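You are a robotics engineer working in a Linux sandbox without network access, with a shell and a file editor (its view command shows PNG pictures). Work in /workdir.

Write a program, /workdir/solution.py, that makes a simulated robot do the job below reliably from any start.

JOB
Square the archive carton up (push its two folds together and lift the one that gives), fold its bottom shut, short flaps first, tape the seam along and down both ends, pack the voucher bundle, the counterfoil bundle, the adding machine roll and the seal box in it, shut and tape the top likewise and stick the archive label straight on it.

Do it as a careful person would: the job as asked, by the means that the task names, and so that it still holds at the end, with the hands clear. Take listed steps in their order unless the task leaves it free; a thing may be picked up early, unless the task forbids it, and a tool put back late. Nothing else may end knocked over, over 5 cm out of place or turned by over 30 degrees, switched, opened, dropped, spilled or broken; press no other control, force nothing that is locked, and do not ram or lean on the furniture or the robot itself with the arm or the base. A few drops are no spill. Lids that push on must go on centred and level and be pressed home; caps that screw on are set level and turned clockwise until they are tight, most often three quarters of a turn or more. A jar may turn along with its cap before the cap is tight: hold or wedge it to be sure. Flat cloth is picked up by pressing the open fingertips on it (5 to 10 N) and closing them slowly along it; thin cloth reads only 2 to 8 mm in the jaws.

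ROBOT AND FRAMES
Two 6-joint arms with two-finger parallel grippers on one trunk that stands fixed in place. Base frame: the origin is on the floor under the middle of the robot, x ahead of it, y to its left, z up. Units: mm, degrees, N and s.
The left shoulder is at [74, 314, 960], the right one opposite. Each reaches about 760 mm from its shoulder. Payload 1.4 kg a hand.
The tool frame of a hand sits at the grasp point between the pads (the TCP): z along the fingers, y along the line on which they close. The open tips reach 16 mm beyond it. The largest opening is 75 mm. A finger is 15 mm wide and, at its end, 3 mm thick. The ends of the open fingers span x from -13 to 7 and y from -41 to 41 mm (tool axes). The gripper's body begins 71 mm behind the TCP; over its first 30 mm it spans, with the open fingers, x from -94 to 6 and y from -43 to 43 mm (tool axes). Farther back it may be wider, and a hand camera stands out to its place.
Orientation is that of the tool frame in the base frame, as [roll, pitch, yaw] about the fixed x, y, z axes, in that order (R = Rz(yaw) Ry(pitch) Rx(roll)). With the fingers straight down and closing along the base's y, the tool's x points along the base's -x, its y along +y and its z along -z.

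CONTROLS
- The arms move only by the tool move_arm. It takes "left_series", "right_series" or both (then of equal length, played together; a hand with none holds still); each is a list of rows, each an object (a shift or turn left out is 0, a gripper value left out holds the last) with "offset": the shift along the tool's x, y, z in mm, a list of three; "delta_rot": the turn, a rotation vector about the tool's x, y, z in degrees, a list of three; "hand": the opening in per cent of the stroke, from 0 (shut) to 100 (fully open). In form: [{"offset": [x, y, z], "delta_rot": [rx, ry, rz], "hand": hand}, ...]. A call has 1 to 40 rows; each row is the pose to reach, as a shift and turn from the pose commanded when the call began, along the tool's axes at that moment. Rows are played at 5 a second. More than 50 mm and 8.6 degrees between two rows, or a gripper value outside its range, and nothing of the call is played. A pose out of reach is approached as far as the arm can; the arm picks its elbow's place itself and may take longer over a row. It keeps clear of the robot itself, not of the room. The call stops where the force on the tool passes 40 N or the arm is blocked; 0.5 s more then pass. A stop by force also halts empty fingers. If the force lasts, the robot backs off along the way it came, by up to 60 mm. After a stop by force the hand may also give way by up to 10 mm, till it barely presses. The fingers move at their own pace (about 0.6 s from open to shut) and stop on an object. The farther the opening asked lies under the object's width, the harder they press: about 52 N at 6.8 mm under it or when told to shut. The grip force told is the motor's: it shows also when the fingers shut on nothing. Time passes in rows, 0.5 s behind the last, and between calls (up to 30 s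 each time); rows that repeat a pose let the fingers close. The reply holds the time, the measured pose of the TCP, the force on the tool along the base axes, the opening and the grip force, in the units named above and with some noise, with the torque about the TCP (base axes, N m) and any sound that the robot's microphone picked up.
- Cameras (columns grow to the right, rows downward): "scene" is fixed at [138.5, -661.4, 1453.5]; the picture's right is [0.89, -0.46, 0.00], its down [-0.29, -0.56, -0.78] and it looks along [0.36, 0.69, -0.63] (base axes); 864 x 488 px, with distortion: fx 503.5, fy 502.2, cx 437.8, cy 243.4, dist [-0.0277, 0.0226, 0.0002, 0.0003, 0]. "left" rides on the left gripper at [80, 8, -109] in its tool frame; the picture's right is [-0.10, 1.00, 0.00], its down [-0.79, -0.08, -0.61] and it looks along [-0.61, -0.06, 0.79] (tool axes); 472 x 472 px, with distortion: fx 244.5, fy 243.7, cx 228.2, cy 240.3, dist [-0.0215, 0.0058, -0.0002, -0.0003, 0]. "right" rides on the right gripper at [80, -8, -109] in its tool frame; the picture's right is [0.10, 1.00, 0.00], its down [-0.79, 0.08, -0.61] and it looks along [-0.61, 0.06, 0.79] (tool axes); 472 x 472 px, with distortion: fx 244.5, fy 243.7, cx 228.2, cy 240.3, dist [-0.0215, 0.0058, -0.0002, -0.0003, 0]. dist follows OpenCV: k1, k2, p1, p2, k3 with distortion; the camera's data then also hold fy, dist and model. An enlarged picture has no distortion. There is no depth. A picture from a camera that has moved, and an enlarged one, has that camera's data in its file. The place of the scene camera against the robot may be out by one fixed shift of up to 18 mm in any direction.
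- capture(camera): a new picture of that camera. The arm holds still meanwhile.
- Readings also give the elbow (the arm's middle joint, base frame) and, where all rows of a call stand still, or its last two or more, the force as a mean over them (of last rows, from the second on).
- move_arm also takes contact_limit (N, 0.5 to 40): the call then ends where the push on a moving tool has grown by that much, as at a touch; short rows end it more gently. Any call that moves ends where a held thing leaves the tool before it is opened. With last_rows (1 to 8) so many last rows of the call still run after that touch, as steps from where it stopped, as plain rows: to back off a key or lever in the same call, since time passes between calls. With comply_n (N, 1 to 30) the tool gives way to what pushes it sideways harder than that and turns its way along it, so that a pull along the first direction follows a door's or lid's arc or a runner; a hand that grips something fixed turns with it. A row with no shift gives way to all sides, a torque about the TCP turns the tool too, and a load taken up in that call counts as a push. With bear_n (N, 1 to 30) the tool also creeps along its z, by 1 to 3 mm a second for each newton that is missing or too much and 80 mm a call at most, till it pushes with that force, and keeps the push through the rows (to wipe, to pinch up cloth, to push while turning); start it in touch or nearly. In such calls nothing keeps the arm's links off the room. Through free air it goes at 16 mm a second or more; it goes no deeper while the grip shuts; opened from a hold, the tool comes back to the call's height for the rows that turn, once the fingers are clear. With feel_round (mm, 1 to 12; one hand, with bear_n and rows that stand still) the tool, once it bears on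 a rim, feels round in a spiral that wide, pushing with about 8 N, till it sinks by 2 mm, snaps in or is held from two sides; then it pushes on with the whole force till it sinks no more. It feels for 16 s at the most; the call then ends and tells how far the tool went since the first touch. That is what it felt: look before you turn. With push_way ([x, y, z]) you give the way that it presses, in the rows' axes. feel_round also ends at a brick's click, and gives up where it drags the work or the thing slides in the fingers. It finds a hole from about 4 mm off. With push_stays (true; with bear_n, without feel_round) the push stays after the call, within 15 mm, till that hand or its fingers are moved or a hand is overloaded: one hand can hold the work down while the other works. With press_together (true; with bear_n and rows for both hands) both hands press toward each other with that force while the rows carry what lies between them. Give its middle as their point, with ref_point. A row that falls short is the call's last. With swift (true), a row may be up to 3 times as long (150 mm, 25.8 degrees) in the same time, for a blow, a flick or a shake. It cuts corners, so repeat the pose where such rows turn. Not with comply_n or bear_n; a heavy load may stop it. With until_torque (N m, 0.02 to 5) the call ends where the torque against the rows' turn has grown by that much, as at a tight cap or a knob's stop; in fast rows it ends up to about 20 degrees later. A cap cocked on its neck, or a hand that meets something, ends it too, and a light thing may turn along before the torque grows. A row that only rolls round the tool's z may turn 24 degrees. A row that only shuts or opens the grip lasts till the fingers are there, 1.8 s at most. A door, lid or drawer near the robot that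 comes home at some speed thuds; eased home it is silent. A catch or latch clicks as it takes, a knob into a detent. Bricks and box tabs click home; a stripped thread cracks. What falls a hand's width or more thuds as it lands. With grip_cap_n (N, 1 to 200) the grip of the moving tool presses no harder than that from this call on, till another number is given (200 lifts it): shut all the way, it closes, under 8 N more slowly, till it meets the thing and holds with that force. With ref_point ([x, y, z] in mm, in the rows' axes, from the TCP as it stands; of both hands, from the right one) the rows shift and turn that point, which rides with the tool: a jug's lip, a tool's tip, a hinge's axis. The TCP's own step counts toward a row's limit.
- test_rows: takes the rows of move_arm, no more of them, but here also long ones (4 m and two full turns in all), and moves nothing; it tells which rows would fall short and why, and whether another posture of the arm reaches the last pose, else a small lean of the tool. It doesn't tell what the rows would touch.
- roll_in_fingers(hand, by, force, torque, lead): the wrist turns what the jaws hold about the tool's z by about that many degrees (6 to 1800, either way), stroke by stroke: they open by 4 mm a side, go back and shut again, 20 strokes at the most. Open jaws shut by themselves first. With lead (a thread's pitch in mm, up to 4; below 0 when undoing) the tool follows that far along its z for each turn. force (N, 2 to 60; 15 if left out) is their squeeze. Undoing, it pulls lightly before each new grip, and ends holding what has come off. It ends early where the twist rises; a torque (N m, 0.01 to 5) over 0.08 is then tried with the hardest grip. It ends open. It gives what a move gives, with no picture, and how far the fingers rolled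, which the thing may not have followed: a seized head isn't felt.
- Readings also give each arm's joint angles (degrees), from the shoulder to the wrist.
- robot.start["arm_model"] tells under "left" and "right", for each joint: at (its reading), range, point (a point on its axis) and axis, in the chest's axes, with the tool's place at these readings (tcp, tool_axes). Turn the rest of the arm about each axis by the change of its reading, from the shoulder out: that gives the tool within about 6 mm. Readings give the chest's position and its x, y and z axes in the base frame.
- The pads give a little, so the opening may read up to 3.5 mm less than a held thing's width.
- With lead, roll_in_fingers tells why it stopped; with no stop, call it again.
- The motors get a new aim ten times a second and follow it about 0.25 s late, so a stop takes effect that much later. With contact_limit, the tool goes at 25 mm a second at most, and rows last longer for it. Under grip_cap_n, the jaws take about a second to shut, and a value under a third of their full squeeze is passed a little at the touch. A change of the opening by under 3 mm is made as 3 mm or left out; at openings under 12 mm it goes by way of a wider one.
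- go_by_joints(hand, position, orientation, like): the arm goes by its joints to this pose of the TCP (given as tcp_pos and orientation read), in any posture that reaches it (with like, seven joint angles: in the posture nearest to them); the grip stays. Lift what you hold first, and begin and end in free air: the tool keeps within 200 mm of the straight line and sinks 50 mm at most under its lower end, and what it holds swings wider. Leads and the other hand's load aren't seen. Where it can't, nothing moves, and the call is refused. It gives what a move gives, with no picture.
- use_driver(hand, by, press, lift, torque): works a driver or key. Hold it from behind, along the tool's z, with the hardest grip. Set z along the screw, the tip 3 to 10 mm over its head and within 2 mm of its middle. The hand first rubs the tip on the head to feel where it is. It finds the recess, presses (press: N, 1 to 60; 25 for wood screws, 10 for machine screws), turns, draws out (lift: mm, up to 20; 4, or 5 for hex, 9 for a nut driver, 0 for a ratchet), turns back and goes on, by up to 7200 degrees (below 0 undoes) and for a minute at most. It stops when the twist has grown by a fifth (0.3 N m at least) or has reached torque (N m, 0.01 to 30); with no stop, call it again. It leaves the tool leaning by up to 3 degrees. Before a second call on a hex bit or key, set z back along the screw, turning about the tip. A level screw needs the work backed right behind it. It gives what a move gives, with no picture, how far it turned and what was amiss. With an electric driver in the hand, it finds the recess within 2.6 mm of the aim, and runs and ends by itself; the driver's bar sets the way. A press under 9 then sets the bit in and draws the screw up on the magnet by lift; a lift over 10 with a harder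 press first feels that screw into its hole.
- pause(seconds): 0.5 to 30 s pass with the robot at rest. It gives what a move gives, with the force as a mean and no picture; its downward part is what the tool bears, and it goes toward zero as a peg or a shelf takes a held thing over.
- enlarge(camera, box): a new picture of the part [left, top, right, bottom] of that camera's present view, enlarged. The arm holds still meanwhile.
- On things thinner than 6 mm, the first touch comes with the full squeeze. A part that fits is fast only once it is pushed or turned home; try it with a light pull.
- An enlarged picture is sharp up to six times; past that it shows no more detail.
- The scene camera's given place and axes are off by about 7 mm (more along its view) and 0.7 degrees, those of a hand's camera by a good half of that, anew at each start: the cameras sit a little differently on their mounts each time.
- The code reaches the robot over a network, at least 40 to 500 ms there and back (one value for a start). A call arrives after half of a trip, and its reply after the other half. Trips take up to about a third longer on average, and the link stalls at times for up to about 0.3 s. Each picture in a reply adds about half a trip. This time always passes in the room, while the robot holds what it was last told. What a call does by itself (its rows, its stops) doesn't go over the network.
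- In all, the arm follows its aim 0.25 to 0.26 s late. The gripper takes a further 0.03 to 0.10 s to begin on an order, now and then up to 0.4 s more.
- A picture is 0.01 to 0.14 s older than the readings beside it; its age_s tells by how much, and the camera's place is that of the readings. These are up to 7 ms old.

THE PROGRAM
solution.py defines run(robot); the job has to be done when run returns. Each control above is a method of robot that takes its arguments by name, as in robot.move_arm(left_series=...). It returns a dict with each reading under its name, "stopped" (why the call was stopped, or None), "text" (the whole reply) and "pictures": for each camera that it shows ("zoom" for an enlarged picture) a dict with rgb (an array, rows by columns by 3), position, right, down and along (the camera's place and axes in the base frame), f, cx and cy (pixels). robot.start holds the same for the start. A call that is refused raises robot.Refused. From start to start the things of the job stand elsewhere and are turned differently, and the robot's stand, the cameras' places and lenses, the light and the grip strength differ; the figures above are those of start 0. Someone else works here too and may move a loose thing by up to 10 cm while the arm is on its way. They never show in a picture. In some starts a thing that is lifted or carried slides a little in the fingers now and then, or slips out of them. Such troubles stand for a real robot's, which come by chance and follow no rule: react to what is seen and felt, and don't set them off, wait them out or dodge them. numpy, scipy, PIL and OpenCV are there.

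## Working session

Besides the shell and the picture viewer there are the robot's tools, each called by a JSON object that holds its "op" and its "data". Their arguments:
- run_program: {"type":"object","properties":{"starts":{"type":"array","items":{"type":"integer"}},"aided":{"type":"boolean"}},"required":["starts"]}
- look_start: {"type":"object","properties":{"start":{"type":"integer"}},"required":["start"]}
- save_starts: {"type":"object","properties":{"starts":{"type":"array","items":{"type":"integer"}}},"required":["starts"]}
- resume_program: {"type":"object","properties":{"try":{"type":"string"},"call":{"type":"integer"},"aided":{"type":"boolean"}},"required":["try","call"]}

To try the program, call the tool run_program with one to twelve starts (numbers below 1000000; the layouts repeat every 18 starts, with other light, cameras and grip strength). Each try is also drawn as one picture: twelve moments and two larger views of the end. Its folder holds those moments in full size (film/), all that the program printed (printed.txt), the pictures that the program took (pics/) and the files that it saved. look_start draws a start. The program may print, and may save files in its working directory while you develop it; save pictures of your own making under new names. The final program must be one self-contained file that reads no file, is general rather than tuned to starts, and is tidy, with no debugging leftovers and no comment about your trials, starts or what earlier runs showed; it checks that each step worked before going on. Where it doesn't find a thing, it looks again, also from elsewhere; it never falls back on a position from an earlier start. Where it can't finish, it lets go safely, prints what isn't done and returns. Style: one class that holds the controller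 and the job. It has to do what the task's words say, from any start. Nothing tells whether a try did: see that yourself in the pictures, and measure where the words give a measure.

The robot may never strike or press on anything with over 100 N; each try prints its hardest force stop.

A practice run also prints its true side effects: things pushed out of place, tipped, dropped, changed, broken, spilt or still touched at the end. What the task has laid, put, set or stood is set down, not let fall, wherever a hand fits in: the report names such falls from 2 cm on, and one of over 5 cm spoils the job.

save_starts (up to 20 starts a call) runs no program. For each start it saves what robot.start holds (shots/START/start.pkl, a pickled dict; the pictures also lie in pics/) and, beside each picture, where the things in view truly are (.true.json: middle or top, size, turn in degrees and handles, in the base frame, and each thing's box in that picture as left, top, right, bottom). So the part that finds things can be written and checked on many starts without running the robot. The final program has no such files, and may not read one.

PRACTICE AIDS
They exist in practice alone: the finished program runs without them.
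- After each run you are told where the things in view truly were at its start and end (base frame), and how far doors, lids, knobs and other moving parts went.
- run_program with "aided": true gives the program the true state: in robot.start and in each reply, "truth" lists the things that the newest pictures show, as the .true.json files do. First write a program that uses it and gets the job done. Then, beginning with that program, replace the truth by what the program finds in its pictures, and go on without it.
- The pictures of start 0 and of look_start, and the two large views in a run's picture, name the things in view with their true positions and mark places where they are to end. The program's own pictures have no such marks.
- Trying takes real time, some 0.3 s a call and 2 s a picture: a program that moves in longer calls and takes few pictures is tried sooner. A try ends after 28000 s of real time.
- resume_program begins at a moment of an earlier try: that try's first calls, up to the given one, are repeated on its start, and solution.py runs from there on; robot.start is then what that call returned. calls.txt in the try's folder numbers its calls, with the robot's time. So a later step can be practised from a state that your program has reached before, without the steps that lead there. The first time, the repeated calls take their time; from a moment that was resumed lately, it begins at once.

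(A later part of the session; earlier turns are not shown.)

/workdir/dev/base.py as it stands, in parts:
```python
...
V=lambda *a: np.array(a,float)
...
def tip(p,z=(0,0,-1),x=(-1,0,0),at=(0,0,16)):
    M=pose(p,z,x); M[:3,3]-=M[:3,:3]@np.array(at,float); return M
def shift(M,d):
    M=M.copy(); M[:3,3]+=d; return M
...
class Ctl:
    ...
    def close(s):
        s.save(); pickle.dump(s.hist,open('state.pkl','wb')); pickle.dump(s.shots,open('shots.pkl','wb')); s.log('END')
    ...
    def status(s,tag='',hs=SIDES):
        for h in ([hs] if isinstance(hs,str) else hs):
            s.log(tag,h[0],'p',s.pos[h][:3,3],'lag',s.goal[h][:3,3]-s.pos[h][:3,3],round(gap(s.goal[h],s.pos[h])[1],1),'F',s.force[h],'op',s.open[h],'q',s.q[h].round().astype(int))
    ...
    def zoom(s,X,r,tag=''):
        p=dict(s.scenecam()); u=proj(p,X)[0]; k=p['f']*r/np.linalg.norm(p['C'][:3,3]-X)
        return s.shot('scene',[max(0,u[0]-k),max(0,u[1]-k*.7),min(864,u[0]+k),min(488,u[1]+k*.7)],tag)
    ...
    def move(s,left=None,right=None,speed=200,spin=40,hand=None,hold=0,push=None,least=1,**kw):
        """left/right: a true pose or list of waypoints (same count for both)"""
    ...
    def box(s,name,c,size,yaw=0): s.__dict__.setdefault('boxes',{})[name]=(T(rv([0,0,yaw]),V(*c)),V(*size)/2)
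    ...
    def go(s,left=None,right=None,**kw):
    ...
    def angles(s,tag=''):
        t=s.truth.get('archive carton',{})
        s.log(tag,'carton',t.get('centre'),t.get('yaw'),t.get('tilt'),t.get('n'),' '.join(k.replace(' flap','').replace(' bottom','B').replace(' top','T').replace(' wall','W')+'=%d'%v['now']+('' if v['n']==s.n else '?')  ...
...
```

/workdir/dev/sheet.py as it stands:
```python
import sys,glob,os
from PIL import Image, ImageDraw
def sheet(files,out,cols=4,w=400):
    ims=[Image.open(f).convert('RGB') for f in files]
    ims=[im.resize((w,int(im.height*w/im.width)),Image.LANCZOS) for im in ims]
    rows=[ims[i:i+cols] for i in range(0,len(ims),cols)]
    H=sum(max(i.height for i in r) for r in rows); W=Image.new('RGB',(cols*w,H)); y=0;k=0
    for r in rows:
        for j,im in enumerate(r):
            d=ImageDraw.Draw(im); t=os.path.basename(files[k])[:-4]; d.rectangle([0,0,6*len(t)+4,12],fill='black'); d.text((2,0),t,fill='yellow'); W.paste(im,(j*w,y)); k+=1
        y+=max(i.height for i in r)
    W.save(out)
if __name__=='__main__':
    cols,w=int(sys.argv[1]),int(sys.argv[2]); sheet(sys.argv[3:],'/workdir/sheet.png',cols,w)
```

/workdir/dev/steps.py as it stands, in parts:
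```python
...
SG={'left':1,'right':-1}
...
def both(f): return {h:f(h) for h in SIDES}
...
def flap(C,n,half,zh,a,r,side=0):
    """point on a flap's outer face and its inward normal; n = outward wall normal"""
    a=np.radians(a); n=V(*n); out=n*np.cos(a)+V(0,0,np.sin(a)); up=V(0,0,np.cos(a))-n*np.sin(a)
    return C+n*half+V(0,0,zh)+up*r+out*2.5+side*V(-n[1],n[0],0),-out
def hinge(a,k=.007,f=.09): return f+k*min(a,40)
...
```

```bash
cd /workdir; cat solution.py; echo ------; cat dev/base.py
```

```text
import sys
sys.path.insert(0,'/workdir/dev')
from steps import *
RES=('034_start16',45)
def run(robot):
    c=Ctl(robot,RES)
    try:
        c.move(**both(lambda h:shift(c.goal[h],(0,SG[h]*80,60))))
        C=V(421,-21,0); c.box('carton',C+V(0,0,871),(156,230,243)); l=np.radians(52)
        def R(a,side): return tip(flap(C,(1,0,0),77,917,a,58)[0]+V(max(0,10-a/3),side,0),(.3,np.sin(l),-np.cos(l)),(0,-1,0),(2,0,14))
        def L(a,side): return shift(tip(flap(C,(-1,0,0),77,917,a,52)[0]+V(0,side,0),(0,-np.sin(l),-np.cos(l)),(0,1,0),(2,0,14)),(22.5,0,0))
        F=lambda n,a,r:flap(C,(n,0,0),77,917,a,r)[1]*(.13+.004*min(a,50))/r*1000
        c.go(left=shift(L(0,6),(-15,0,50)),right=shift(R(0,-6),(10,-10,40)),hand={'left':60,'right':0})
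        del c.boxes['carton']
        c.move(left=[shift(L(0,6),(-15,0,0)),L(0,6)],right=[shift(R(0,-6),(12,0,0)),R(0,-6)],speed=80)
        c.move(left=L(25,10),right=R(25,-10),speed=50,push={'left':F(-1,25,52),'right':F(1,25,58)}); c.status(25); c.angles()
        last=25
        for a,s in ((55,22),(90,40)):
            f=F(1,a,58)+V(0,0,-7*(a==90))
            c.move(left=L(25,s),right=[R(x,-s) for x in np.linspace(last,a,3)[1:]],speed=50,push={'left':V(max(-f[0],1.5),0,-1),'right':f}); last=a; c.status(a); c.angles()
        last=25
        for a,s in ((55,45),(90,60)):
            c.move(left=[L(x,s) for x in np.linspace(last,a,3)[1:]],speed=50,push={'left':F(-1,a,52)+V(0,0,-9*(a==90))}); last=a; c.status(a); c.angles()
        c.move(right=shift(c.goal['right'],(0,-60,60)),push=False); c.status('held','left'); c.angles()
        c.box('carton',C+V(0,0,835),(156,230,170))
        G0=T(np.array([[0,1,0],[-1,0,0],[0,0,1.]]),V(510,-613,791)); g=G0@grasp()
        c.go(right=shift(g,(0,0,70)),hand={'right':55}); c.move(right=g,speed=80); c.grip('right',0); c.status('gun','right'); c.angles()
        c.zoom(C+V(0,0,900),230,'held')
    finally: c.close()
------
import numpy as np, pickle, os, sys, time, copy
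from kin import *
from vis import *
np.set_printoptions(suppress=True,linewidth=170,precision=1)
SIDES=('left','right')
V=lambda *a: np.array(a,float)
def pose(p,z=(0,0,-1),x=(-1,0,0)):
    z=unit(z); x=np.asarray(x,float); x=unit(x-z*(x@z)); return T(np.c_[x,np.cross(z,x),z],np.asarray(p,float))
def tip(p,z=(0,0,-1),x=(-1,0,0),at=(0,0,16)):
    M=pose(p,z,x); M[:3,3]-=M[:3,:3]@np.array(at,float); return M
def shift(M,d):
    M=M.copy(); M[:3,3]+=d; return M
def local(M,d): return shift(M,M[:3,:3]@np.array(d,float))
def at(M,p): return np.asarray(p,float)@M[:3,:3].T+M[:3,3]
def turn(M,v,about=None):
    c=M[:3,3] if about is None else np.asarray(about,float); R=rv(np.asarray(v,float))
    return T(R,c-R@c)@M
def blend(A,B,t):
    return T(A[:3,:3]@rv(logr(A[:3,:3].T@B[:3,:3])*t),A[:3,3]*(1-t)+B[:3,3]*t)
def gap(A,B):
    return np.linalg.norm(A[:3,3]-B[:3,3]),np.linalg.norm(logr(A[:3,:3].T@B[:3,:3]))
def load(run): return pickle.load(open(f'/workdir/runs/{run}/shots.pkl','rb'))
class Ctl:
    def __init__(s,robot,resume=None,cal=16):
        s.robot=robot; s.n=0; s.logf=open('log.txt','w'); s.truth={}; s.shots=[]
        if resume:
            d=pickle.load(open(f'/workdir/runs/{resume[0]}/state.pkl','rb'))
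            s.__dict__.update(d[resume[1]]); s.hist={k:v for k,v in d.items() if k<=resume[1]}
            s.take(robot.start)
        else:
            s.hist={}
            s.arm={h:Arm(robot.start,h) for h in SIDES}; s.scene=np.eye(4)
            if cal is not None:
                C=pickle.load(open(f'/workdir/dev/cal_{cal}.pkl','rb')); s.scene=C['scene']
                for h in SIDES: s.arm[h].__dict__.update(C[h])
            s.read={}; s.q={}; s.force={}; s.open={}; s.torque={}; s.pos={}; s.squeeze={}; s.aim={}; s.goal={}; s.qg={}; s.ff={}
            s.take(robot.start)
            for h in SIDES: s.sync(h)
    def sync(s,h): s.ff[h]=np.zeros(3); s.qg[h]=s.arm[h].ik(s.pos[h],s.q[h])[0]; s.aim[h]=s.arm[h].fk(s.qg[h]); s.goal[h]=s.pos[h].copy()
    def log(s,*a):
        print(f'[{s.n} t={s.t:.0f}]',*a,file=s.logf,flush=True)
    def save(s):
        s.hist[s.n]=copy.deepcopy({k:v for k,v in s.__dict__.items() if k not in('robot','logf','hist','shots')})
    def close(s):
        s.save(); pickle.dump(s.hist,open('state.pkl','wb')); pickle.dump(s.shots,open('shots.pkl','wb')); s.log('END')
    def take(s,r):
        for h in SIDES:
            if h+'_tcp_pos' in r:
                s.read[h]=T(rpy(r[h+'_orientation']),r[h+'_tcp_pos']); s.q[h]=np.array(r[h+'_joint angles'])[[0,1,3,4,5,6]]
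                s.force[h]=np.array(r.get(h+'_mean force',r[h+'_wrist_force'])); s.open[h]=r[h+'_opening']; s.torque[h]=np.array(r[h+'_wrist_torque']); s.squeeze[h]=r[h+'_finger_force']
                s.pos[h]=s.arm[h].true(s.q[h],s.read[h])
        s.t=r.get('time',getattr(s,'t',0))
        for t in r.get('truth',[]): s.truth[t['name'].replace('archive carton ','')]=dict(t,n=s.n)
    def call(s,name,**kw):
        s.save()
        r=getattr(s.robot,name)(**kw); s.n+=1; s.take(r)
        extra=[l for l in r['text'].split('\n') if not l.startswith(('left_','right_','time','chest','left joints','right joints','taken')) and 'times; it has' not in l and not l.startswith('stops so far')]
        if r['stopped'] or extra: s.log(name,'STOP' if r['stopped'] else '',extra or r['stopped'])
        return r
    def status(s,tag='',hs=SIDES):
        for h in ([hs] if isinstance(hs,str) else hs):
            s.log(tag,h[0],'p',s.pos[h][:3,3],'lag',s.goal[h][:3,3]-s.pos[h][:3,3],round(gap(s.goal[h],s.pos[h])[1],1),'F',s.force[h],'op',s.open[h],'q',s.q[h].round().astype(int))
    def shot(s,cam,box=None,tag=''):
        r=s.call('capture',camera=cam) if box is None else s.call('enlarge',camera=cam,box=[int(b) for b in box])
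        p=dict(r['pictures'][cam if box is None else 'zoom']); p.update(cam=cam,n=s.n,tag=tag,read=copy.deepcopy(s.read),pos=copy.deepcopy(s.pos),q=copy.deepcopy(s.q),truth=r.get('truth'),open=dict(s.open))
        p['C']=camT(p)@s.scene if cam=='scene' else s.arm[cam].true(s.q[cam],camT(p))@s.arm[cam].mount
        s.shots.append(p)
        from PIL import Image
        Image.fromarray(p['rgb']).save(f's{s.n:03d}_{cam}{"_"+tag if tag else ""}.png')
        return p
    def zoom(s,X,r,tag=''):
        p=dict(s.scenecam()); u=proj(p,X)[0]; k=p['f']*r/np.linalg.norm(p['C'][:3,3]-X)
        return s.shot('scene',[max(0,u[0]-k),max(0,u[1]-k*.7),min(864,u[0]+k),min(488,u[1]+k*.7)],tag)
    def scenecam(s):
        if not hasattr(s,'sc'): s.sc={k:v for k,v in s.shot('scene').items() if k!='rgb'}
        return s.sc
    def move(s,left=None,right=None,speed=200,spin=40,hand=None,hold=0,push=None,least=1,**kw):
        """left/right: a true pose or list of waypoints (same count for both)"""
        way={h:(list(w) if isinstance(w,list) else [w]) for h,w in zip(SIDES,(left,right)) if w is not None}
        n=max(len(w) for w in way.values())
        for w in way.values(): w+= [w[-1]]*(n-len(w))
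        rows={h:[] for h in way}; last={h:s.goal[h] for h in way}
        for i in range(n):
            k=max(least,int(np.ceil(max(max(gap(last[h],way[h][i])[0]/min(speed/5,46),gap(last[h],way[h][i])[1]/min(spin/5,8)) for h in way)-1e-6)))
            for h in way:
                rows[h]+=[blend(last[h],way[h][i],(j+1)/k) for j in range(k)]; last[h]=way[h][i]
        for h in way: rows[h]+=[last[h]]*hold
        qs={}
        for h in way:
            q=s.qg[h]; qs[h]=[]; worst=0
            for M in rows[h]:
                q,e=s.arm[h].ik(M,q); qs[h].append(q); worst=max(worst,e)
            cl=min(s.clear(h,q,s.open[h],first=16) for q in qs[h])
            if cl[0]<6: s.log('NEAR',h,cl[1],round(cl[0]))
            if worst>2: raise RuntimeError(f'out of reach {h} {worst:.1f} {q.round()}')
        N=len(rows[h]); ff={}
        dm=999
        for i in range(N):
            A,B=[s.arm[k].balls(qs[k][i] if k in qs else s.qg[k],s.open[k]) for k in SIDES]
            dm=min(dm,(np.linalg.norm(A[:,None,:3]-B[None,:,:3],axis=2)-A[:,3:]-B[:,3]).min())
        if dm<6: s.log('NEAR hands',round(dm))
        for h in way:
            F0=s.ff[h]; F1=np.array(push[h],float) if push and h in push else (F0 if push is not False else np.zeros(3))
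            ff[h]=[F0+(F1-F0)*min(1,(i+1)/max(1,N-hold)) for i in range(N)]
        parts=int(np.ceil(N/40)); step=int(np.ceil(N/parts))
        for a in range(0,N,step):
            arg={}
            for h in way:
                I=inv(s.aim[h]); ser=[]
                for q,F in zip(qs[h][a:a+step],ff[h][a:a+step]):
                    D=I@s.arm[h].fk(q+s.arm[h].lean(q,F)); row={'offset':D[:3,3].round(3).tolist(),'delta_rot':logr(D[:3,:3]).round(4).tolist()}
                    if hand and h in hand: row['hand']=float(hand[h])
                    ser.append(row)
                arg[h+'_series']=ser
            r=s.call('move_arm',**arg,**kw)
            for h in way:
                if r['stopped']: s.sync(h)
                else: s.qg[h]=qs[h][a:a+step][-1]; s.ff[h]=ff[h][a:a+step][-1]; s.aim[h]=s.arm[h].fk(s.qg[h]+s.arm[h].lean(s.qg[h],s.ff[h])); s.goal[h]=s.arm[h].fkt(s.qg[h])
            if r['stopped']: break
        return r
    def jpath(s,h,M,n=6,frm=None):
        a=s.arm[h]; q0=s.qg[h] if frm is None else a.ik(frm,s.qg[h])[0]; q1,e=a.ik(M,q0)
        if e>1: q1,e=a.ik(M)
        if e>1: raise RuntimeError(f'unreachable {h} {M[:3,3]} {e:.1f} {q1.round()}')
        return [a.fkt(q0+(q1-q0)*(i+1)/n) for i in range(n)]
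    def box(s,name,c,size,yaw=0): s.__dict__.setdefault('boxes',{})[name]=(T(rv([0,0,yaw]),V(*c)),V(*size)/2)
    def clear(s,h,q,op,other=None,first=0):
        B=s.arm[h].balls(q,op)[first:]; d={k:room(B,b).min() for k,b in getattr(s,'boxes',{}).items()}
        if other is not None: d['arm']=(np.linalg.norm(B[:,None,:3]-other[None,:,:3],axis=2)-B[:,3:]-other[:,3]).min()
        k=min(d,key=d.get,default=None); return (d[k],k) if k else (999,'')
    def solve(s,h,M):
        a=s.arm[h]
        for q0 in (s.qg[h],None,[0,40,90,0,90,90],[0,40,90,0,90,-90]):
            q,e=a.ik(M,q0)
            if e<1: return q
        raise RuntimeError(f'unreachable {h} {M[:3,3]} {e:.1f} {q.round()}')
    def route(s,h,q1,op,other,want=18):
        a=s.arm[h]; q0=s.qg[h]; rng=np.random.default_rng(0); c0,c1=s.clear(h,q0,op,other)[0],s.clear(h,q1,op,other)[0]
        P0,P1=a.fkt(q0),a.fkt(q1)
        def ok(way):
            for u,v in zip(way,way[1:]):
                n=int(np.abs(v-u).max()/3)+2
                for q in np.linspace(u,v,n)[1:]:
                    need=min(want,c0-1+np.abs(q-q0).max()*.5,c1-1+np.abs(q-q1).max()*.5)
                    if s.clear(h,q,op,other)[0]<need: return False
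            return True
        def cands():
            yield []
            for d in (40,80,130,190):
                ups=[a.ik(shift(P,(-d*.2,0,d)),q)[0] for P,q in ((P0,q0),(P1,q1))]; backs=[a.ik(local(P,(0,0,-d*.6)),q)[0] for P,q in ((P0,q0),(P1,q1))]
                yield ups[:1]; yield ups[1:]; yield ups; yield [backs[0],ups[1]]; yield [ups[0],backs[1]]; yield backs
            for i in range(300):
                yield [np.clip(q+rng.normal(0,1,6)*[15,25,25,25,20,15]*rng.uniform(.3,1.5),a.rng[:,0]+3,a.rng[:,1]-3) for q in (q0,q1)]
        for via in cands():
            if ok([q0,*via,q1]): return [q0,*via,q1]
        raise RuntimeError(f'no route {h} {c0:.0f} {c1:.0f} {s.clear(h,q0,op,other)} {s.clear(h,q1,op,other)}')
    def go(s,left=None,right=None,**kw):
        way={}; end={h:s.qg[h] if M is None else s.solve(h,M) for h,M in zip(SIDES,(left,right))}
        for h,o,M in (('left','right',left),('right','left',right)):
            if M is None: continue
            other=np.vstack([s.arm[o].balls(q,s.open[o]) for q in ((s.qg[o],) if left is None or right is None else (end[o],))])
            R=np.array(s.route(h,end[h],max(s.open[h],kw.get('hand',{}).get(h,0)*.75),other))
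            L=np.r_[0,np.cumsum(np.abs(np.diff(R,axis=0)).max(1)+1e-6)]
            way[h]=[s.arm[h].fkt(V(*[np.interp(t,L,r) for r in R.T])) for t in np.linspace(0,L[-1],13)[1:]]
        return s.move(**way,**kw)
    def settle(s,*hs):
        g={h:s.goal[h].copy() for h in hs}
        for h in hs: s.sync(h)
        s.move(**g)
    def grip(s,h,v,**kw):
        return s.call('move_arm',**{h+'_series':[{'hand':float(v)}]},**kw)
    def angles(s,tag=''):
        t=s.truth.get('archive carton',{})
        s.log(tag,'carton',t.get('centre'),t.get('yaw'),t.get('tilt'),t.get('n'),' '.join(k.replace(' flap','').replace(' bottom','B').replace(' top','T').replace(' wall','W')+'=%d'%v['now']+('' if v['n']==s.n else '?') for k,v in sorted(s.truth.items()) if 'now' in v and 'drawer' not in k))
    def now(s,k): return s.truth.get(k,{}).get('now',0)
    def look(s,X,cam,up,h):
        """tool pose which puts the hand camera at cam, with X in the upper middle of its picture"""
        z=unit(np.asarray(X,float)-cam); x=np.asarray(up,float); x=unit(x-z*(x@z))
        M=pose((0,0,0),z,x)@T(rv([0,14,0]),np.zeros(3)); M[:3,3]=cam-M[:3,:3]@V(80,0,-109); return M

class Fake:
    """dry run: perfect arms, blank pictures"""
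    def __init__(s,start=16,resume=None):
        s.start=pickle.load(open(f'/workdir/shots/{start}/start.pkl','rb')); s.pics=s.start['pictures']; s.arm={h:Arm(s.start,h) for h in SIDES}
        s.q={h:s.arm[h].at.copy() for h in SIDES}; s.op={h:75 for h in SIDES}; s.t=0
        if resume:
            d=pickle.load(open(f'/workdir/runs/{resume[0]}/state.pkl','rb'))[resume[1]]; s.q=dict(d['qg']); s.op=dict(d['open']); s.start=s.rep()
    def rep(s):
        r={'stopped':None,'text':'time','time':s.t,'pictures':{}}
        for h in SIDES:
            M=s.arm[h].fk(s.q[h]); q=s.q[h]
            r.update({h+'_tcp_pos':M[:3,3],h+'_orientation':Rot.from_matrix(M[:3,:3]).as_euler('xyz',degrees=True),h+'_joint angles':np.insert(q,2,0),h+'_wrist_force':[0,0,0],h+'_wrist_torque':[0,0,0],h+'_opening':s.op[h],h+'_finger_force':0})
        return r
    def move_arm(s,**kw):
        for h in SIDES:
            if h+'_series' in kw:
                a=s.arm[h]; M0=a.fk(s.q[h]); a.bend=lambda q:np.zeros(6)
                for row in kw[h+'_series']:
                    s.q[h]=a.ik(M0@T(rv(row.get('delta_rot',[0,0,0])),row.get('offset',[0,0,0])),s.q[h])[0]; s.op[h]=row.get('hand',s.op[h]/.75)*.75
                n=len(kw[h+'_series'])
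        s.t+=n/5+.8
        return s.rep()
    def pause(s,**k): return s.rep()
    def capture(s,camera): return {'stopped':None,'text':'taken','pictures':{camera:s.pics[camera]}}
    def enlarge(s,camera,box): return {'stopped':None,'text':'taken','pictures':{'zoom':s.pics[camera]}}
```

```bash
cd /workdir; cat dev/kin.py; echo ------; cat dev/steps.py; echo -----; cat dev/res.sh dev/dry.py
```

```text
import numpy as np, cv2
from scipy.spatial.transform import Rotation as Rot
def rpy(o): return Rot.from_euler('xyz',o,degrees=True).as_matrix()
def rv(v): return cv2.Rodrigues(np.radians(np.asarray(v,float)))[0]
def logr(R):
    v=np.array([R[2,1]-R[1,2],R[0,2]-R[2,0],R[1,0]-R[0,1]])/2; s=np.linalg.norm(v); c=(np.trace(R)-1)/2
    if c<-0.99: return np.degrees(Rot.from_matrix(R).as_rotvec())
    return np.degrees(v*(np.arctan2(s,c)/s if s>1e-12 else 1))
def T(R,p):
    M=np.eye(4); M[:3,:3]=R; M[:3,3]=p; return M
def inv(M):
    R=M[:3,:3].T; return T(R,-R@M[:3,3])
def cross(a,b): return np.array([a[1]*b[2]-a[2]*b[1],a[2]*b[0]-a[0]*b[2],a[0]*b[1]-a[1]*b[0]])
def small(v): return T(rv(v[:3]),v[3:])
FLEX=np.array([0,.06,.08,.3,.6,0])
class Arm:
    def __init__(s,start,side):
        m=start['arm_model'][side]; k=[0,1,3,4,5,6]
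        C=np.array(start['chest position'])
        s.at=np.array(m['at'])[k]; s.rng=np.array(m['range'])[k]
        s.pt=np.array(m['point'])[k]+C; s.ax=np.array(m['axis'])[k]; s.ax/=np.linalg.norm(s.ax,axis=1)[:,None]
        R=np.array(m['tool_axes']).T; u,_,vt=np.linalg.svd(R)
        s.M=T(u@vt,np.array(m['tcp'])+C); s.off=np.zeros(6); s.mount=np.eye(4); s.base=np.zeros(3)
    def frames(s,q):
        G=np.eye(4); out=[]
        for i in range(6):
            R=rv(s.ax[i]*(q[i]-s.at[i])); G=G@T(R,s.pt[i]-R@s.pt[i]); out.append(G)
        return out
    def fk(s,q): return s.frames(q)[-1]@s.M
    def tau(a,q):
        G=a.frames(q); P=lambda i,p:G[i][:3,:3]@p+G[i][:3,3]
        ms=[(1,(a.pt[1]+a.pt[2])/2,1.5),(2,(a.pt[2]+a.pt[3])/2,1.0),(3,(a.pt[3]+a.pt[4])/2,.45),(4,a.pt[5],.4),(5,a.pt[5]+a.M[:3,2]*50,.7)]
        t=np.zeros(6); mom=np.zeros(3); mass=0
        for l,p,m in ms[::-1]:
            mom=mom+m*P(l,p); mass+=m
            t[l]=cross((mom-mass*P(l,a.pt[l]))/1000,[0,0,-9.81])@(G[l][:3,:3]@a.ax[l])
        return t
    def bend(s,q): return s.off+FLEX*s.tau(q)
    def true(s,q,read): return T(np.eye(3),s.base)@s.fk(q+s.bend(q))@inv(s.fk(q))@read
    def ik(arm,M,q0=None,it=40):
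        """motor angles for the true pose M"""
        q=np.array([0,30,70,60,90,0.] if q0 is None else q0,float); P=M[:3,3]-arm.base
        for k in range(it):
            if k<2 or k%3==0: b=arm.bend(q)
            G=arm.frames(q+b); F=G[-1]@arm.M
            e=np.r_[P-F[:3,3],np.radians(logr(M[:3,:3]@F[:3,:3].T))*200]
            if np.linalg.norm(e)<0.05: break
            J=np.zeros((6,6))
            for i in range(6):
                a=G[i][:3,:3]@arm.ax[i]; p=G[i][:3,:3]@arm.pt[i]+G[i][:3,3]
                J[:3,i]=cross(a,F[:3,3]-p); J[3:,i]=a*200
            dq=np.degrees(np.linalg.solve(J.T@J+4*np.eye(6),J.T@e)); dq*=min(1,25/np.abs(dq).max())
            q=np.clip(q+dq,arm.rng[:,0],arm.rng[:,1])
        return q,np.linalg.norm(e)
    def fkt(s,q): return T(np.eye(3),s.base)@s.fk(q+s.bend(q))
    def margin(s,q): return min((q-s.rng[:,0]).min(),(s.rng[:,1]-q).min())
    def jac(s,q,at=(0,0,0)):
        G=s.frames(q); F=G[-1]@s.M; P=F[:3,:3]@np.array(at,float)+F[:3,3]; J=np.zeros((6,6))
        for i in range(6):
            a=G[i][:3,:3]@s.ax[i]; J[:3,i]=cross(a,P-G[i][:3,:3]@s.pt[i]-G[i][:3,3])/1000; J[3:,i]=a
        return J
    point=(0,0,12); weight=0; com=(0,0,0)
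    def lean(s,q,F):
        """extra joint angles that carry the load and push with F"""
        t=s.jac(q,s.point)[:3].T@F
        if s.weight: t=t+s.jac(q,s.com)[2]*s.weight
        return GIVE*t
GIVE=np.degrees(1/np.array([80,80,80,12,10.5,10]))
FINGER=np.array([[2,0,11,4],[0,0,-2,7],[-2,0,-18,9],[-20,0,-16,7],[-4,0,-38,11],[-26,0,-38,11],[-46,0,-38,9],[-70,0,-54,11]],float)
PALM=np.array([[x,y,-77,17] for x in (-77,-43,-9) for y in (-28,0,28)]+[[-44,0,z,30] for z in (-110,-140,-170)]+[[84,0,-120,22],[35,0,-112,12]],float)
def balls(a,q,opening=0):
    G=a.frames(q+a.off); F=G[-1]@a.M; P=lambda i:G[i][:3,:3]@a.pt[i]+G[i][:3,3]
    B=np.vstack([FINGER+np.outer(s*(opening/2+FINGER[:,3]*.6),[0,1,0,0]) for s in (1,-1)]+[PALM]+([a.load] if len(a.load) else []))
    B[:,:3]=B[:,:3]@F[:3,:3].T+F[:3,3]
    B=np.vstack([B,[[*P(4),40],[*(P(4)-40*G[4][:3,:3]@a.ax[4]),38],[*P(3),42]],np.c_[np.linspace(P(2),P(3),6)[:-1],[40]*5],np.c_[np.linspace(P(1),P(2),5)[1:-1],[42]*3]])
    B[:,:3]+=a.base; return B
Arm.balls=balls; Arm.load=()
def room(B,box):
    M,half=box; d=np.abs((B[:,:3]-M[:3,3])@M[:3,:3])-half
    return np.linalg.norm(np.maximum(d,0),axis=1)+np.minimum(d.max(1),0)-B[:,3]
------
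from base import *
SG={'left':1,'right':-1}
def square(c):
    def R(p,psi=0,t=2,o=.15,d=12):
        r=np.radians(psi); k=(-(2+d)*np.sin(r),(3+.29*d)*np.cos(r),14-d)
        return turn(tip(p,(o,0,-1),(-np.cos(r),-np.sin(r),0),k),(-t,0,0),p)
    def L(p,t=30,w=3): return turn(tip(p,(0.1,0,-1),(-1,0,0),(3,w,15)),(-t,0,0),p)
    def arc(a):
        r=np.radians(a); K=V(480,-116,753)+153*V(0,-np.cos(r),np.sin(r))+V(0,0,3)
        return R(K,np.interp(a,[35,70],[0,85]),np.interp(a,[14,60,85,110,150],[2,2,14,14,0]),.15+a/400,np.interp(a,[14,45,90,150],[11,16,20,20]))
    c.go(left=L((480,120,900)),right=R((480,-286,900)),hand={'left':0,'right':0})
    c.move(left=[L((480,120,770)),L((480,120,750))],right=[R((480,-286,780)),R((480,-286,762))])
    c.move(left=L((480,107,750)),right=R((480,-272,762)),speed=25,push={'left':(0,-5,-1),'right':(0,5,0)},hold=3)
    c.move(right=R((480,-268,797)),speed=25)
    c.move(left=c.goal['left'],right=c.goal['right'],push={'left':(0,-26,-1),'right':(0,26,-2)},least=10)
    last=14
    for a,H,Vv in ((25,14,4),(40,9,4),(70,6,8),(88,3.5,14)):
        c.move(left=c.goal['left'],right=[arc(x) for x in np.linspace(last,a,4)[1:]],speed=70,push={'left':(0,-H*.6,-1),'right':(0,H,-Vv)}); last=a
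    c.move(left=[L((480,125,760)),L((470,190,900))],push=False)
    c.go(left=tip((400,280,950),(.3,0,-1)))
    for a,H,Vv in ((100,1,13),(115,0,7),(132,0,6)):
        c.move(right=[arc(x) for x in np.linspace(last,a,4)[1:]],speed=70,push={'right':(0,H,-Vv)}); last=a
    c.status(a,'right'); c.angles(); c.call('pause',seconds=6)
    c.move(right=[arc(x) for x in (115,100)]+[shift(arc(90),(0,-30,30))],speed=80,push=False); c.angles('free')
def clamp(h,C,pitch,out=0,g=29,yaw=0):
    R=rv([0,0,yaw]); n=R@V(0,-SG[h],0); f=np.radians(pitch); p=R@V(np.sin(f),0,-np.cos(f)); g=np.radians(g)
    return tip(V(*C)-n*(112+out),np.cos(g)*n+np.sin(g)*p,np.sin(g)*n-np.cos(g)*p,(7,0,14))
def both(f): return {h:f(h) for h in SIDES}
def cen(c,d=(477,0)): return V(*c.truth.get('archive carton',{'centre':d})['centre'][:2],0)
def shortflap(h,C,a,zh,r=52,lean=30):
    s=SG[h]; a=np.radians(a); l=np.radians(lean); p=C+V(0,s*(111.5-r*np.sin(a)+3*np.cos(a)),zh+r*np.cos(a)+3*np.sin(a))
    return tip(p,(.2,-s*np.sin(l),-np.cos(l)),(0,s,0),(0,0,14))
def pinch(h,P,pitch,psi=15,yaw=0):
    """tool pinching a long flap at P; flap runs along y, pitch 90 = lying, 0 = upright"""
    s=SG[h]; f=np.radians(pitch); a=V(np.sin(f),0,-np.cos(f)); b=V(0,s,0); p=np.radians(psi); R=rv([0,0,yaw])
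    return pose(P,R@(np.cos(p)*a-np.sin(p)*b),R@(np.sin(p)*a+np.cos(p)*b))
def room16(c):
    c.box('table',(725,0,700),(800,2000,100)); c.box('deck',(0,0,790),(300,1000,200)); c.box('feeder',(439,-400,799),(120,118,76))
    c.box('gun',(550,-490,790),(120,340,60)); c.box('leaflet',(690,0,850),(100,400,200))
    c.box('goods',(495,275,775),(240,150,50),-9)
def flap(C,n,half,zh,a,r,side=0):
    """point on a flap's outer face and its inward normal; n = outward wall normal"""
    a=np.radians(a); n=V(*n); out=n*np.cos(a)+V(0,0,np.sin(a)); up=V(0,0,np.cos(a))-n*np.sin(a)
    return C+n*half+V(0,0,zh)+up*r+out*2.5+side*V(-n[1],n[0],0),-out
def hinge(a,k=.007,f=.09): return f+k*min(a,40)
def gunpose(C,psi,s,z,lam):
    return T(rv([0,0,psi]),C)@T(rv([-lam,0,0])@np.array([[0,0,-1],[0,-1,0],[-1,0,0.]]),(0,s,z))
def grasp(beta=0,u=-193): b=np.radians(beta); return pose((u,32,4),(np.sin(b),0,-np.cos(b)),(1,0,0))
-----
#!/bin/bash
# newest run: log + sheet. args: cols width [grep pattern]
d=$(ls -dt /workdir/runs/*/ | head -1); cd $d; echo $d; grep -E "${3:-.}" log.txt | sed 's/ q \[.*//; s/  */ /g' | cut -c1-190
rm -f /workdir/sheet.png; f=$(ls s[0-9]*.png 2>/dev/null | grep -v s001_scene); [ -n "$f" ] && python3 /workdir/dev/sheet.py ${1:-3} ${2:-480} $f
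import sys,os,importlib.util
os.makedirs('/tmp/dry',exist_ok=True); os.chdir('/tmp/dry'); sys.path.insert(0,'/workdir/dev')
from base import *
sp=importlib.util.spec_from_file_location('sol','/workdir/solution.py'); m=importlib.util.module_from_spec(sp); sp.loader.exec_module(m)
try: m.run(Fake(16,getattr(m,'RES',None)))
finally:
    if len(sys.argv)>1: print(open('log.txt').read())
print('dry ok')
```

{"op": "resume_program", "data": {"try": "034_start16", "call": 45, "aided": true}}

```text
start 16: the program ran to its end; ended at 189 s after 13 calls; force stops 0; side effects: tape gun is still touched; archive carton front bottom is still touched; picture: runs/036_start16/film.png
truly, at the start (base frame, mm): archive carton middle [480.0, -10.0, 752.0], turned -90.0 degrees; voucher bundle middle [394.0, 282.0, 776.0], turned -99.0 degrees; archive carton inside top [440.0, -10.0, 828.0], turned -90.0 degrees; counterfoil bundle middle [590.0, 251.0, 774.0], turned -99.0 degrees; adding machine roll middle [499.0, 310.0, 781.0], turned -99.0 degrees; seal box middle [485.0, 223.0, 777.0], turned -99.0 degrees; archive label middle [413.0, -400.0, 837.0], turned -90.0 degrees; label feeder middle [439.0, -400.0, 799.0], turned -90.0 degrees; tape board middle [495.0, -470.0, 764.0], turned -90.0 degrees; red tape gun middle [559.0, -472.0, 791.0], turned -90.0 degrees; archive carton right bottom flap middle [400.0, -195.0, 754.0], turned to -0.0 degrees (shut 90.0, open 0.0); archive carton back bottom flap middle [396.0, -160.0, 761.0], turned to 0.0 degrees (shut 90.0, open 0.0); goods board middle [495.0, 266.0, 764.0], turned -99.0 degrees; archive carton back wall middle [480.0, -160.0, 761.0], turned to 178.0 degrees (shut 90.0, open 0.0)
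truly, at the end (base frame, mm): archive carton middle [370.0, -7.0, 873.0], turned -102.0 degrees; voucher bundle middle [394.0, 282.0, 776.0], turned -99.0 degrees; archive carton inside top [445.0, -22.0, 913.0], turned -102.0 degrees; counterfoil bundle middle [590.0, 251.0, 774.0], turned -99.0 degrees; adding machine roll middle [499.0, 310.0, 781.0], turned -99.0 degrees; archive label middle [413.0, -400.0, 837.0], turned -90.0 degrees; archive carton front bottom flap middle [376.0, -6.0, 957.0], turned to 8.5 degrees (shut 90.0, open 0.0); archive carton left bottom flap middle [458.0, 47.0, 912.0], turned to 91.7 degrees (shut 90.0, open 0.0); tape board middle [495.0, -470.0, 764.0], turned -90.0 degrees; red tape gun middle [559.0, -471.0, 791.0], turned -90.0 degrees; label feeder middle [439.0, -400.0, 799.0], turned -90.0 degrees; archive carton back bottom flap middle [490.0, -37.0, 944.0], turned to 50.5 degrees (shut 90.0, open 0.0); archive carton left wall middle [468.0, 83.0, 870.0], turned to 87.4 degrees (shut 90.0, open 0.0); archive carton right bottom flap middle [431.0, -97.0, 918.0], turned to 90.2 degrees (shut 90.0, open 0.0); archive carton back wall middle [519.0, -46.0, 874.0], turned to 92.6 degrees (shut 90.0, open 0.0); archive carton front top flap middle [362.0, -8.0, 790.0], turned to -12.8 degrees (shut 90.0, open 0.0)
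truly, parts that move: archive carton right bottom flap turns from 90 (shut) to 0 (open) degrees: -0 at the start, -0 to 90.2 on the way, 90.2 at the end; archive carton back bottom flap turns from 90 (shut) to 0 (open) degrees: 0 at the start, -1.5 to 90.3 on the way, 50.5 at the end; archive carton back wall turns from 90 (shut) to 0 (open) degrees: 178 at the start, 90.7 to 178 on the way, 92.6 at the end; archive carton left bottom flap turns from 90 (shut) to 0 (open) degrees: 91.8 at the start, 91.7 to 91.8 on the way, 91.7 at the end; archive carton left wall turns from 90 (shut) to 0 (open) degrees: 87.5 at the start, 87.4 to 89.3 on the way, 87.4 at the end; archive carton front bottom flap turns from 90 (shut) to 0 (open) degrees: -1.5 at the start, -1.5 to 9 on the way, 8.5 at the end; archive carton right wall turns from 90 (shut) to 0 (open) degrees: 87.5 at the start, 87.4 to 89.3 on the way, 87.4 at the end; archive carton left top flap turns from 90 (shut) to 0 (open) degrees: -0 at the start, -0 to -0 on the way, -0 at the end
```

```bash
cd /workdir; dev/res.sh 1 700
```

```text
/workdir/runs/036_start16/
[49 t=173] 25 l p [378.7 -0.2 975.1] lag [ 7.5 -1. 0.3] 2.3 F [-6.3 0.9 2.8] op 45.2
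[49 t=173] 25 r p [479.8 -41.1 985.9] lag [-7. 0.9 -5.6] 2.1 F [ 1.8 -0.6 0.7] op 0.0
[49 t=173] carton [342.0, -17.0, 871.0] -93.0 90 49 backB=19 backT=0 backW=90 frontB=9 frontT=0 leftB=91 leftT=0 leftW=89 rightB=89 rightT=0 rightW=89
[50 t=175] 55 l p [381.8 7.8 975.5] lag [ 4.4 3. -0.1] 1.4 F [-4.5 -1.3 0.2] op 44.9
[50 t=175] 55 r p [454.9 -48. 972.3] lag [ -7.7 -4.2 -10.3] 3.2 F [ 3.1 -0.3 4.5] op 0.0
[50 t=175] carton [346.0, -9.0, 871.0] -99.0 90 50 backB=40 backT=0 backW=92 frontB=7 frontT=0 leftB=91 leftT=0 leftW=87 rightB=89 rightT=0 rightW=87
[51 t=177] 90 l p [385.7 27.5 972.3] lag [0.5 1.3 3.1] 0.5 F [-0.3 0.1 0.1] op 44.5
[51 t=177] 90 r p [435.5 -71.9 926.2] lag [-0.2 1.6 2.9] 1.2 F [-0.3 -0.8 12.8] op 0.0
[51 t=177] carton [352.0, -7.0, 871.0] -103.0 90 51 backB=90 backT=2 backW=92 frontB=2 frontT=-1 leftB=91 leftT=0 leftW=87 rightB=90 rightT=0 rightW=87
[52 t=178] 55 l p [397.2 35.6 958. ] lag [10.5 -1.8 1.1] 2.1 F [-5.8 -0.2 5.2] op 45.2
[52 t=178] 55 r p [438.5 -73. 925.9] lag [-3.2 2.7 3.3] 1.9 F [ 1.3 0.8 10.5] op 0.0
[52 t=178] carton [358.0, -8.0, 871.0] -104.0 90 52 backB=90 backT=6 backW=92 frontB=6 frontT=-5 leftB=91 leftT=0 leftW=87 rightB=90 rightT=0 rightW=87
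[53 t=180] 90 l p [398.1 36.2 950.6] lag [ 20.4 12.6 -20.9] 3.0 F [-5. -3. 25.4] op 45.6
[53 t=180] 90 r p [439.8 -72.2 926.3] lag [-4.5 2. 2.8] 1.9 F [1.8 1.2 8.8] op 0.0
[53 t=180] carton [360.0, -8.0, 872.0] -104.0 90 53 backB=90 backT=8 backW=92 frontB=8 frontT=-6 leftB=91 leftT=0 leftW=87 rightB=90 rightT=0 rightW=87
[54 t=182] held l p [405.5 39.1 950.8] lag [ 13. 9.7 -21.1] 2.8 F [-2.4 -0.7 23.8] op 45.2
[54 t=182] carton [369.0, -7.0, 873.0] -102.0 90 54 backB=51 backT=9 backW=92 frontB=8 frontT=-12 leftB=91 leftT=0 leftW=87 rightB=90 rightT=0 rightW=87
[57 t=188] gun r p [ 544.1 -419.4 796.7] lag [-2.1 -0.6 -1.7] 0.4 F [ 1.9 -0.1 1. ] op 21.8
[57 t=188] carton [370.0, -7.0, 873.0] -102.0 90 57 backB=50 backT=9? backW=92 frontB=8 frontT=-12 leftB=91 leftT=0 leftW=87 rightB=90 rightT=0? rightW=87?
[58 t=188] END
```

View /workdir/runs/036_start16/film.png

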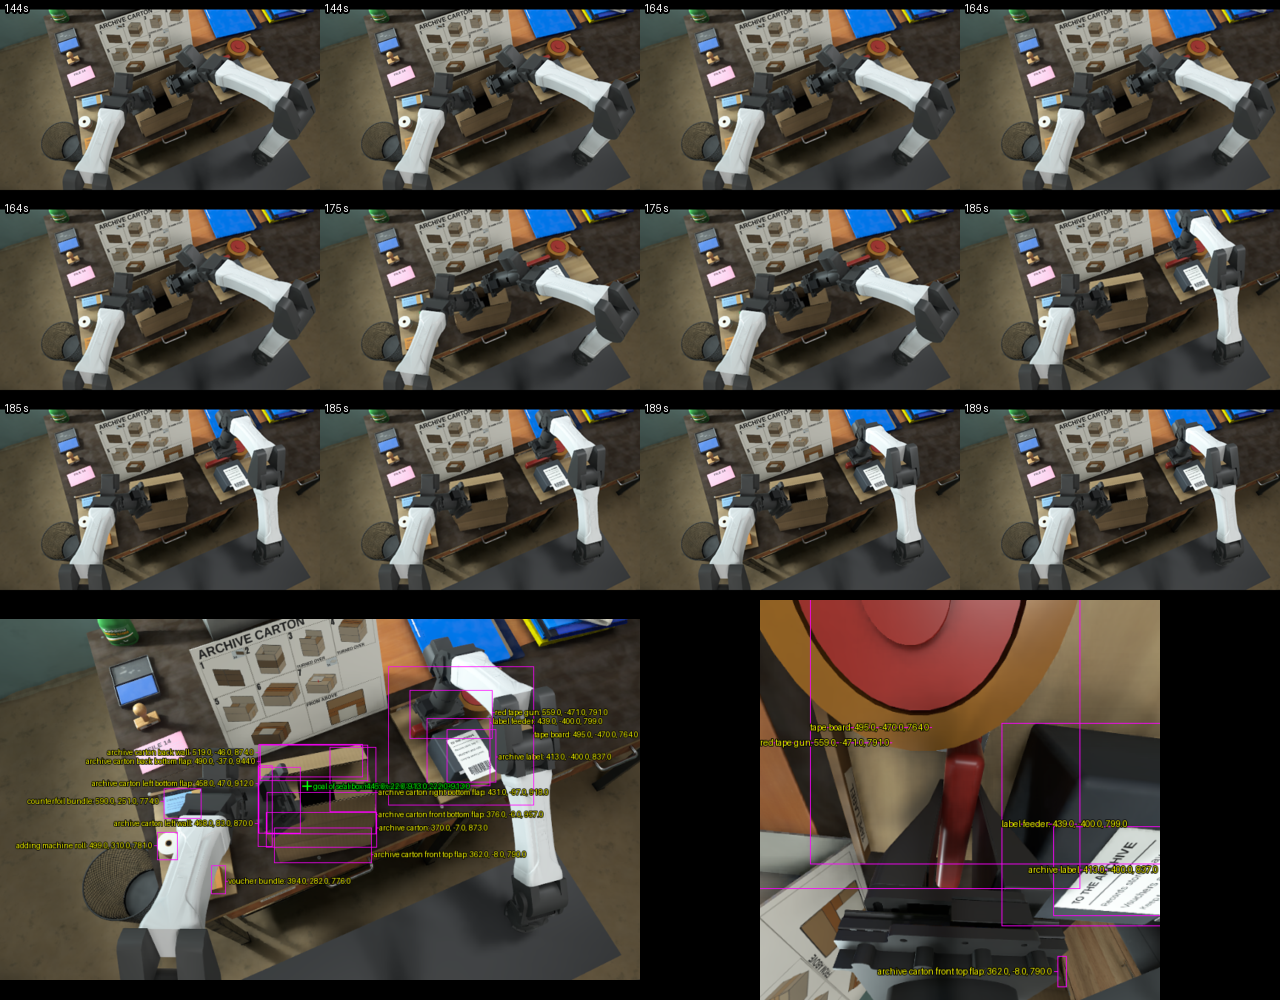

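```bash
cd /workdir; ls runs/036_start16 runs/036_start16/film; cat runs/036_start16/calls.txt | tail -15
```

```text
runs/036_start16:
calls.txt
film
film.png
log.txt
pics
printed.txt
s058_scene_held.png
shots.pkl
solution.py
state.pkl

runs/036_start16/film:
00_144s.png
01_144s.png
02_164s.png
03_164s.png
04_164s.png
05_175s.png
06_175s.png
07_185s.png
08_185s.png
09_185s.png
10_189s.png
11_189s.png
44 143.6 s move_arm
45 164.4 s pause
46 165.9 s move_arm
47 169.2 s move_arm
48 171.0 s move_arm
49 172.9 s move_arm
50 174.9 s move_arm
51 176.8 s move_arm
52 178.4 s move_arm
53 180.3 s move_arm
54 181.8 s move_arm
55 185.1 s move_arm
56 187.0 s move_arm
57 188.2 s move_arm
58 188.5 s enlarge
```

View /workdir/sheet.png

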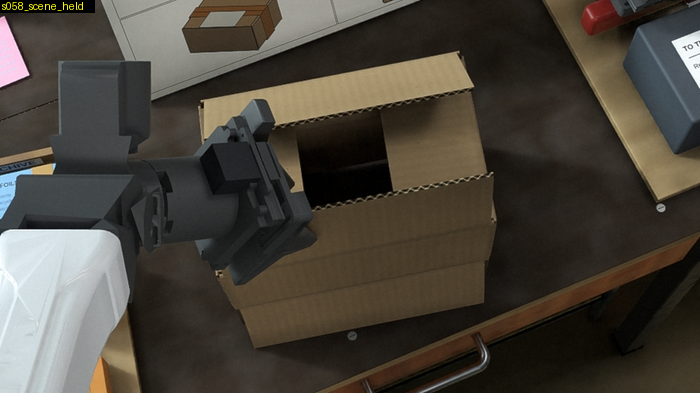

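```bash
cd /workdir; cat runs/032_start16/solution.py; grep carton runs/032_start16/log.txt | cut -c1-170; cat runs/034_start16/solution.py
```

```text
import sys
sys.path.insert(0,'/workdir/dev')
from steps import *
RES=('030_start16',30)
def run(robot):
    c=Ctl(robot,RES)
    try:
        C=V(419,-22,0); c.box('carton',C+V(0,0,871),(156,230,243))
        def S(h,a):
            p,n=flap(C,(0,SG[h],0),111.5,913,a,58); l=np.radians(38)
            return tip(p,(.15,-SG[h]*np.sin(l),-np.cos(l)),(0,SG[h],0),(0,0,14))
        F=lambda h,a:flap(C,(0,SG[h],0),111.5,913,a,58)[1]*hinge(a)/.058
        c.go(**both(lambda h:shift(S(h,0),(0,SG[h]*30,0))),hand={'left':0,'right':0})
        del c.boxes['carton']
        c.move(**both(lambda h:S(h,0)),speed=60)
        last=0
        for a in (20,45,70,95,122):
            c.move(**both(lambda h:[S(h,x) for x in np.linspace(last,a,4)[1:]]),speed=50,push=both(lambda h:F(h,a))); last=a; c.status(a); c.angles()
        c.zoom(C+V(0,0,900),230,'short'); c.call('pause',seconds=3)
        c.move(**both(lambda h:[S(h,x) for x in (105,90,70,45)]),speed=100,push=False); c.angles('free')
        c.move(**both(lambda h:shift(c.goal[h],(0,SG[h]*90,60))))
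        c.zoom(C+V(0,0,900),230,'free'); c.angles(); c.call('pause',seconds=10); c.angles()
    finally: c.close()
[33 t=72]  carton [342.0, -18.0, 871.0] -87.0 90 33 backB=0 backT=0? backW=95 frontB=0 frontT=0? leftB=20 leftT=0 leftW=84 rightB=20 rightT=0 rightW=84
[34 t=74]  carton [342.0, -18.0, 871.0] -87.0 90 34 backB=-1 backT=0? backW=95 frontB=-2 frontT=0? leftB=47 leftT=0 leftW=84 rightB=46 rightT=0 rightW=84
[35 t=75]  carton [345.0, -19.0, 871.0] -87.0 90 35 backB=-3 backT=0? backW=93 frontB=-3 frontT=0? leftB=67 leftT=0 leftW=86 rightB=67 rightT=0 rightW=86
[36 t=77]  carton [344.0, -21.0, 871.0] -88.0 90 36 backB=-1 backT=0? backW=92 frontB=-1 frontT=0? leftB=114 leftT=0 leftW=87 rightB=109 rightT=0 rightW=87
[37 t=78]  carton [344.0, -21.0, 871.0] -88.0 90 37 backB=-1 backT=0? backW=92 frontB=-2 frontT=0? leftB=142 leftT=0 leftW=87 rightB=139 rightT=0 rightW=87
[40 t=85] free carton [343.0, -20.0, 871.0] -88.0 90 40 backB=-1 backT=0? backW=92 frontB=-1 frontT=0? leftB=83 leftT=0 leftW=87 rightB=81 rightT=0 rightW=87
[42 t=86]  carton [343.0, -20.0, 871.0] -88.0 90 42 backB=-1 backT=0? backW=92 frontB=-1 frontT=0? leftB=83 leftT=0 leftW=87 rightB=81 rightT=0 rightW=87
[43 t=98]  carton [343.0, -20.0, 871.0] -88.0 90 43 backB=-1 backT=0? backW=92 frontB=-1 frontT=0? leftB=83 leftT=0 leftW=87 rightB=81 rightT=0 rightW=87
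import sys
sys.path.insert(0,'/workdir/dev')
from steps import *
RES=('032_start16',37)
def run(robot):
    c=Ctl(robot,RES)
    try:
        C=V(420,-21,0)
        def S(h,a):
            p,n=flap(C,(0,SG[h],0),111.5,913,a,58); l=np.radians(np.interp(a,[100,150],[38,14]))
            return tip(p,(.15,-SG[h]*np.sin(l),-np.cos(l)),(0,SG[h],0),(5,0,14))
        F=lambda h,a:flap(C,(0,SG[h],0),111.5,913,a,58)[1]*3.5
        def free(t):
            c.move(**both(lambda h:[S(h,x) for x in (120,100,80,55)]),speed=100,push=False); c.angles(t)
        def to(a):
            c.move(**both(lambda h:[S(h,x) for x in np.linspace(80,a,5)]),speed=60,push=both(lambda h:F(h,a))); c.status(a); c.angles()
        for i in range(2): c.call('pause',seconds=25); c.status(); c.angles()
        free('after 50 s'); to(140); free('again'); to(155); free('155'); c.call('pause',seconds=20); c.angles()
    finally: c.close()
```

```bash
cd /workdir; cat > solution.py <<'E'
import sys
sys.path.insert(0,'/workdir/dev')
from steps import *
RES=('032_start16',35)
def run(robot):
    c=Ctl(robot,RES)
    try:
        C=V(421,-20,0)
        def S(h,a):
            p,n=flap(C,(0,SG[h],0),111.5,913,a,58); l=np.radians(38)
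            return tip(p,(.15,-SG[h]*np.sin(l),-np.cos(l)),(0,SG[h],0),(0,0,14))
        F=lambda h,a:flap(C,(0,SG[h],0),111.5,913,a,58)[1]*hinge(a)/.058
        c.move(**both(lambda h:[S(h,x) for x in (78,86)]),speed=50,push=both(lambda h:F(h,86))); c.angles()
        c.move(**both(lambda h:[S(h,x) for x in (70,45,25)]),speed=100,push=False); c.angles('free')
        c.move(**both(lambda h:shift(c.goal[h],(0,SG[h]*60,60))))
        c.box('carton',C+V(0,0,871),(156,230,243)); N={'left':-1,'right':1}
        def L(h,a):
            p=flap(C,(N[h],0,0),77,917,a,54)[0]
            return tip(p,(.55,-.5,-.67),(-1,0,0),(0,0,14)) if h=='left' else tip(p,(0,.64,-.77),(-1,0,0),(6,0,14))
        F=lambda h,a:flap(C,(N[h],0,0),77,917,a,54)[1]*(.13+.004*min(a,45))/.054
        c.go(**both(lambda h:shift(L(h,0),(N[h]*22,0,45))),hand={'left':0,'right':0})
        del c.boxes['carton']
        c.move(**both(lambda h:[shift(L(h,0),(N[h]*22,0,0)),L(h,0)]),speed=80)
        last=0
        for a in (20,45,70,88):
            c.move(**both(lambda h:[L(h,x) for x in np.linspace(last,a,4)[1:]]),speed=50,push=both(lambda h:F(h,a))); last=a; c.status(a); c.angles()
        c.zoom(C+V(0,0,900),230,'long')
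        c.move(**both(lambda h:[L(h,x) for x in (70,45,25)]),speed=100,push=False); c.angles('free')
    finally: c.close()
E
python3 dev/dry.py v | grep -E "NEAR|dry|Error"
```

```text
Traceback (most recent call last):
  File "/workdir/dev/dry.py", line 5, in <module>
    try: m.run(Fake(16,getattr(m,'RES',None)))
         ~~~~~^^^^^^^^^^^^^^^^^^^^^^^^^^^^^^^^
  File "/workdir/solution.py", line 21, in run
    c.go(**both(lambda h:shift(L(h,0),(N[h]*22,0,45))),hand={'left':0,'right':0})
    ~~~~^^^^^^^^^^^^^^^^^^^^^^^^^^^^^^^^^^^^^^^^^^^^^^^^^^^^^^^^^^^^^^^^^^^^^^^^^
  File "/workdir/dev/base.py", line 158, in go
    way={}; end={h:s.qg[h] if M is None else s.solve(h,M) for h,M in zip(SIDES,(left,right))}
                                             ~~~~~~~^^^^^
  File "/workdir/dev/base.py", line 136, in solve
    raise RuntimeError(f'unreachable {h} {M[:3,3]} {e:.1f} {q.round()}')
RuntimeError: unreachable right [ 528.5  -28.9 1026.8] 47.0 [18. 63. 11. 88. 54. 27.]
```

```bash
cd /workdir; sed -i 's/tip(p,(0,.64,-.77),(-1,0,0),(6,0,14))/tip(p+V(max(0,7-a\/4),0,0),(.27,.64,-.72),(-1,0,0),(6,0,14))/; s/(N\[h\]\*22,0,45)/(N[h]*18,0,38)/; s/(N\[h\]\*22,0,0)/(N[h]*18,0,0)/' solution.py; python3 dev/dry.py v 2>&1| grep -E "NEAR|dry|Error"
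```

```text
dry ok
```

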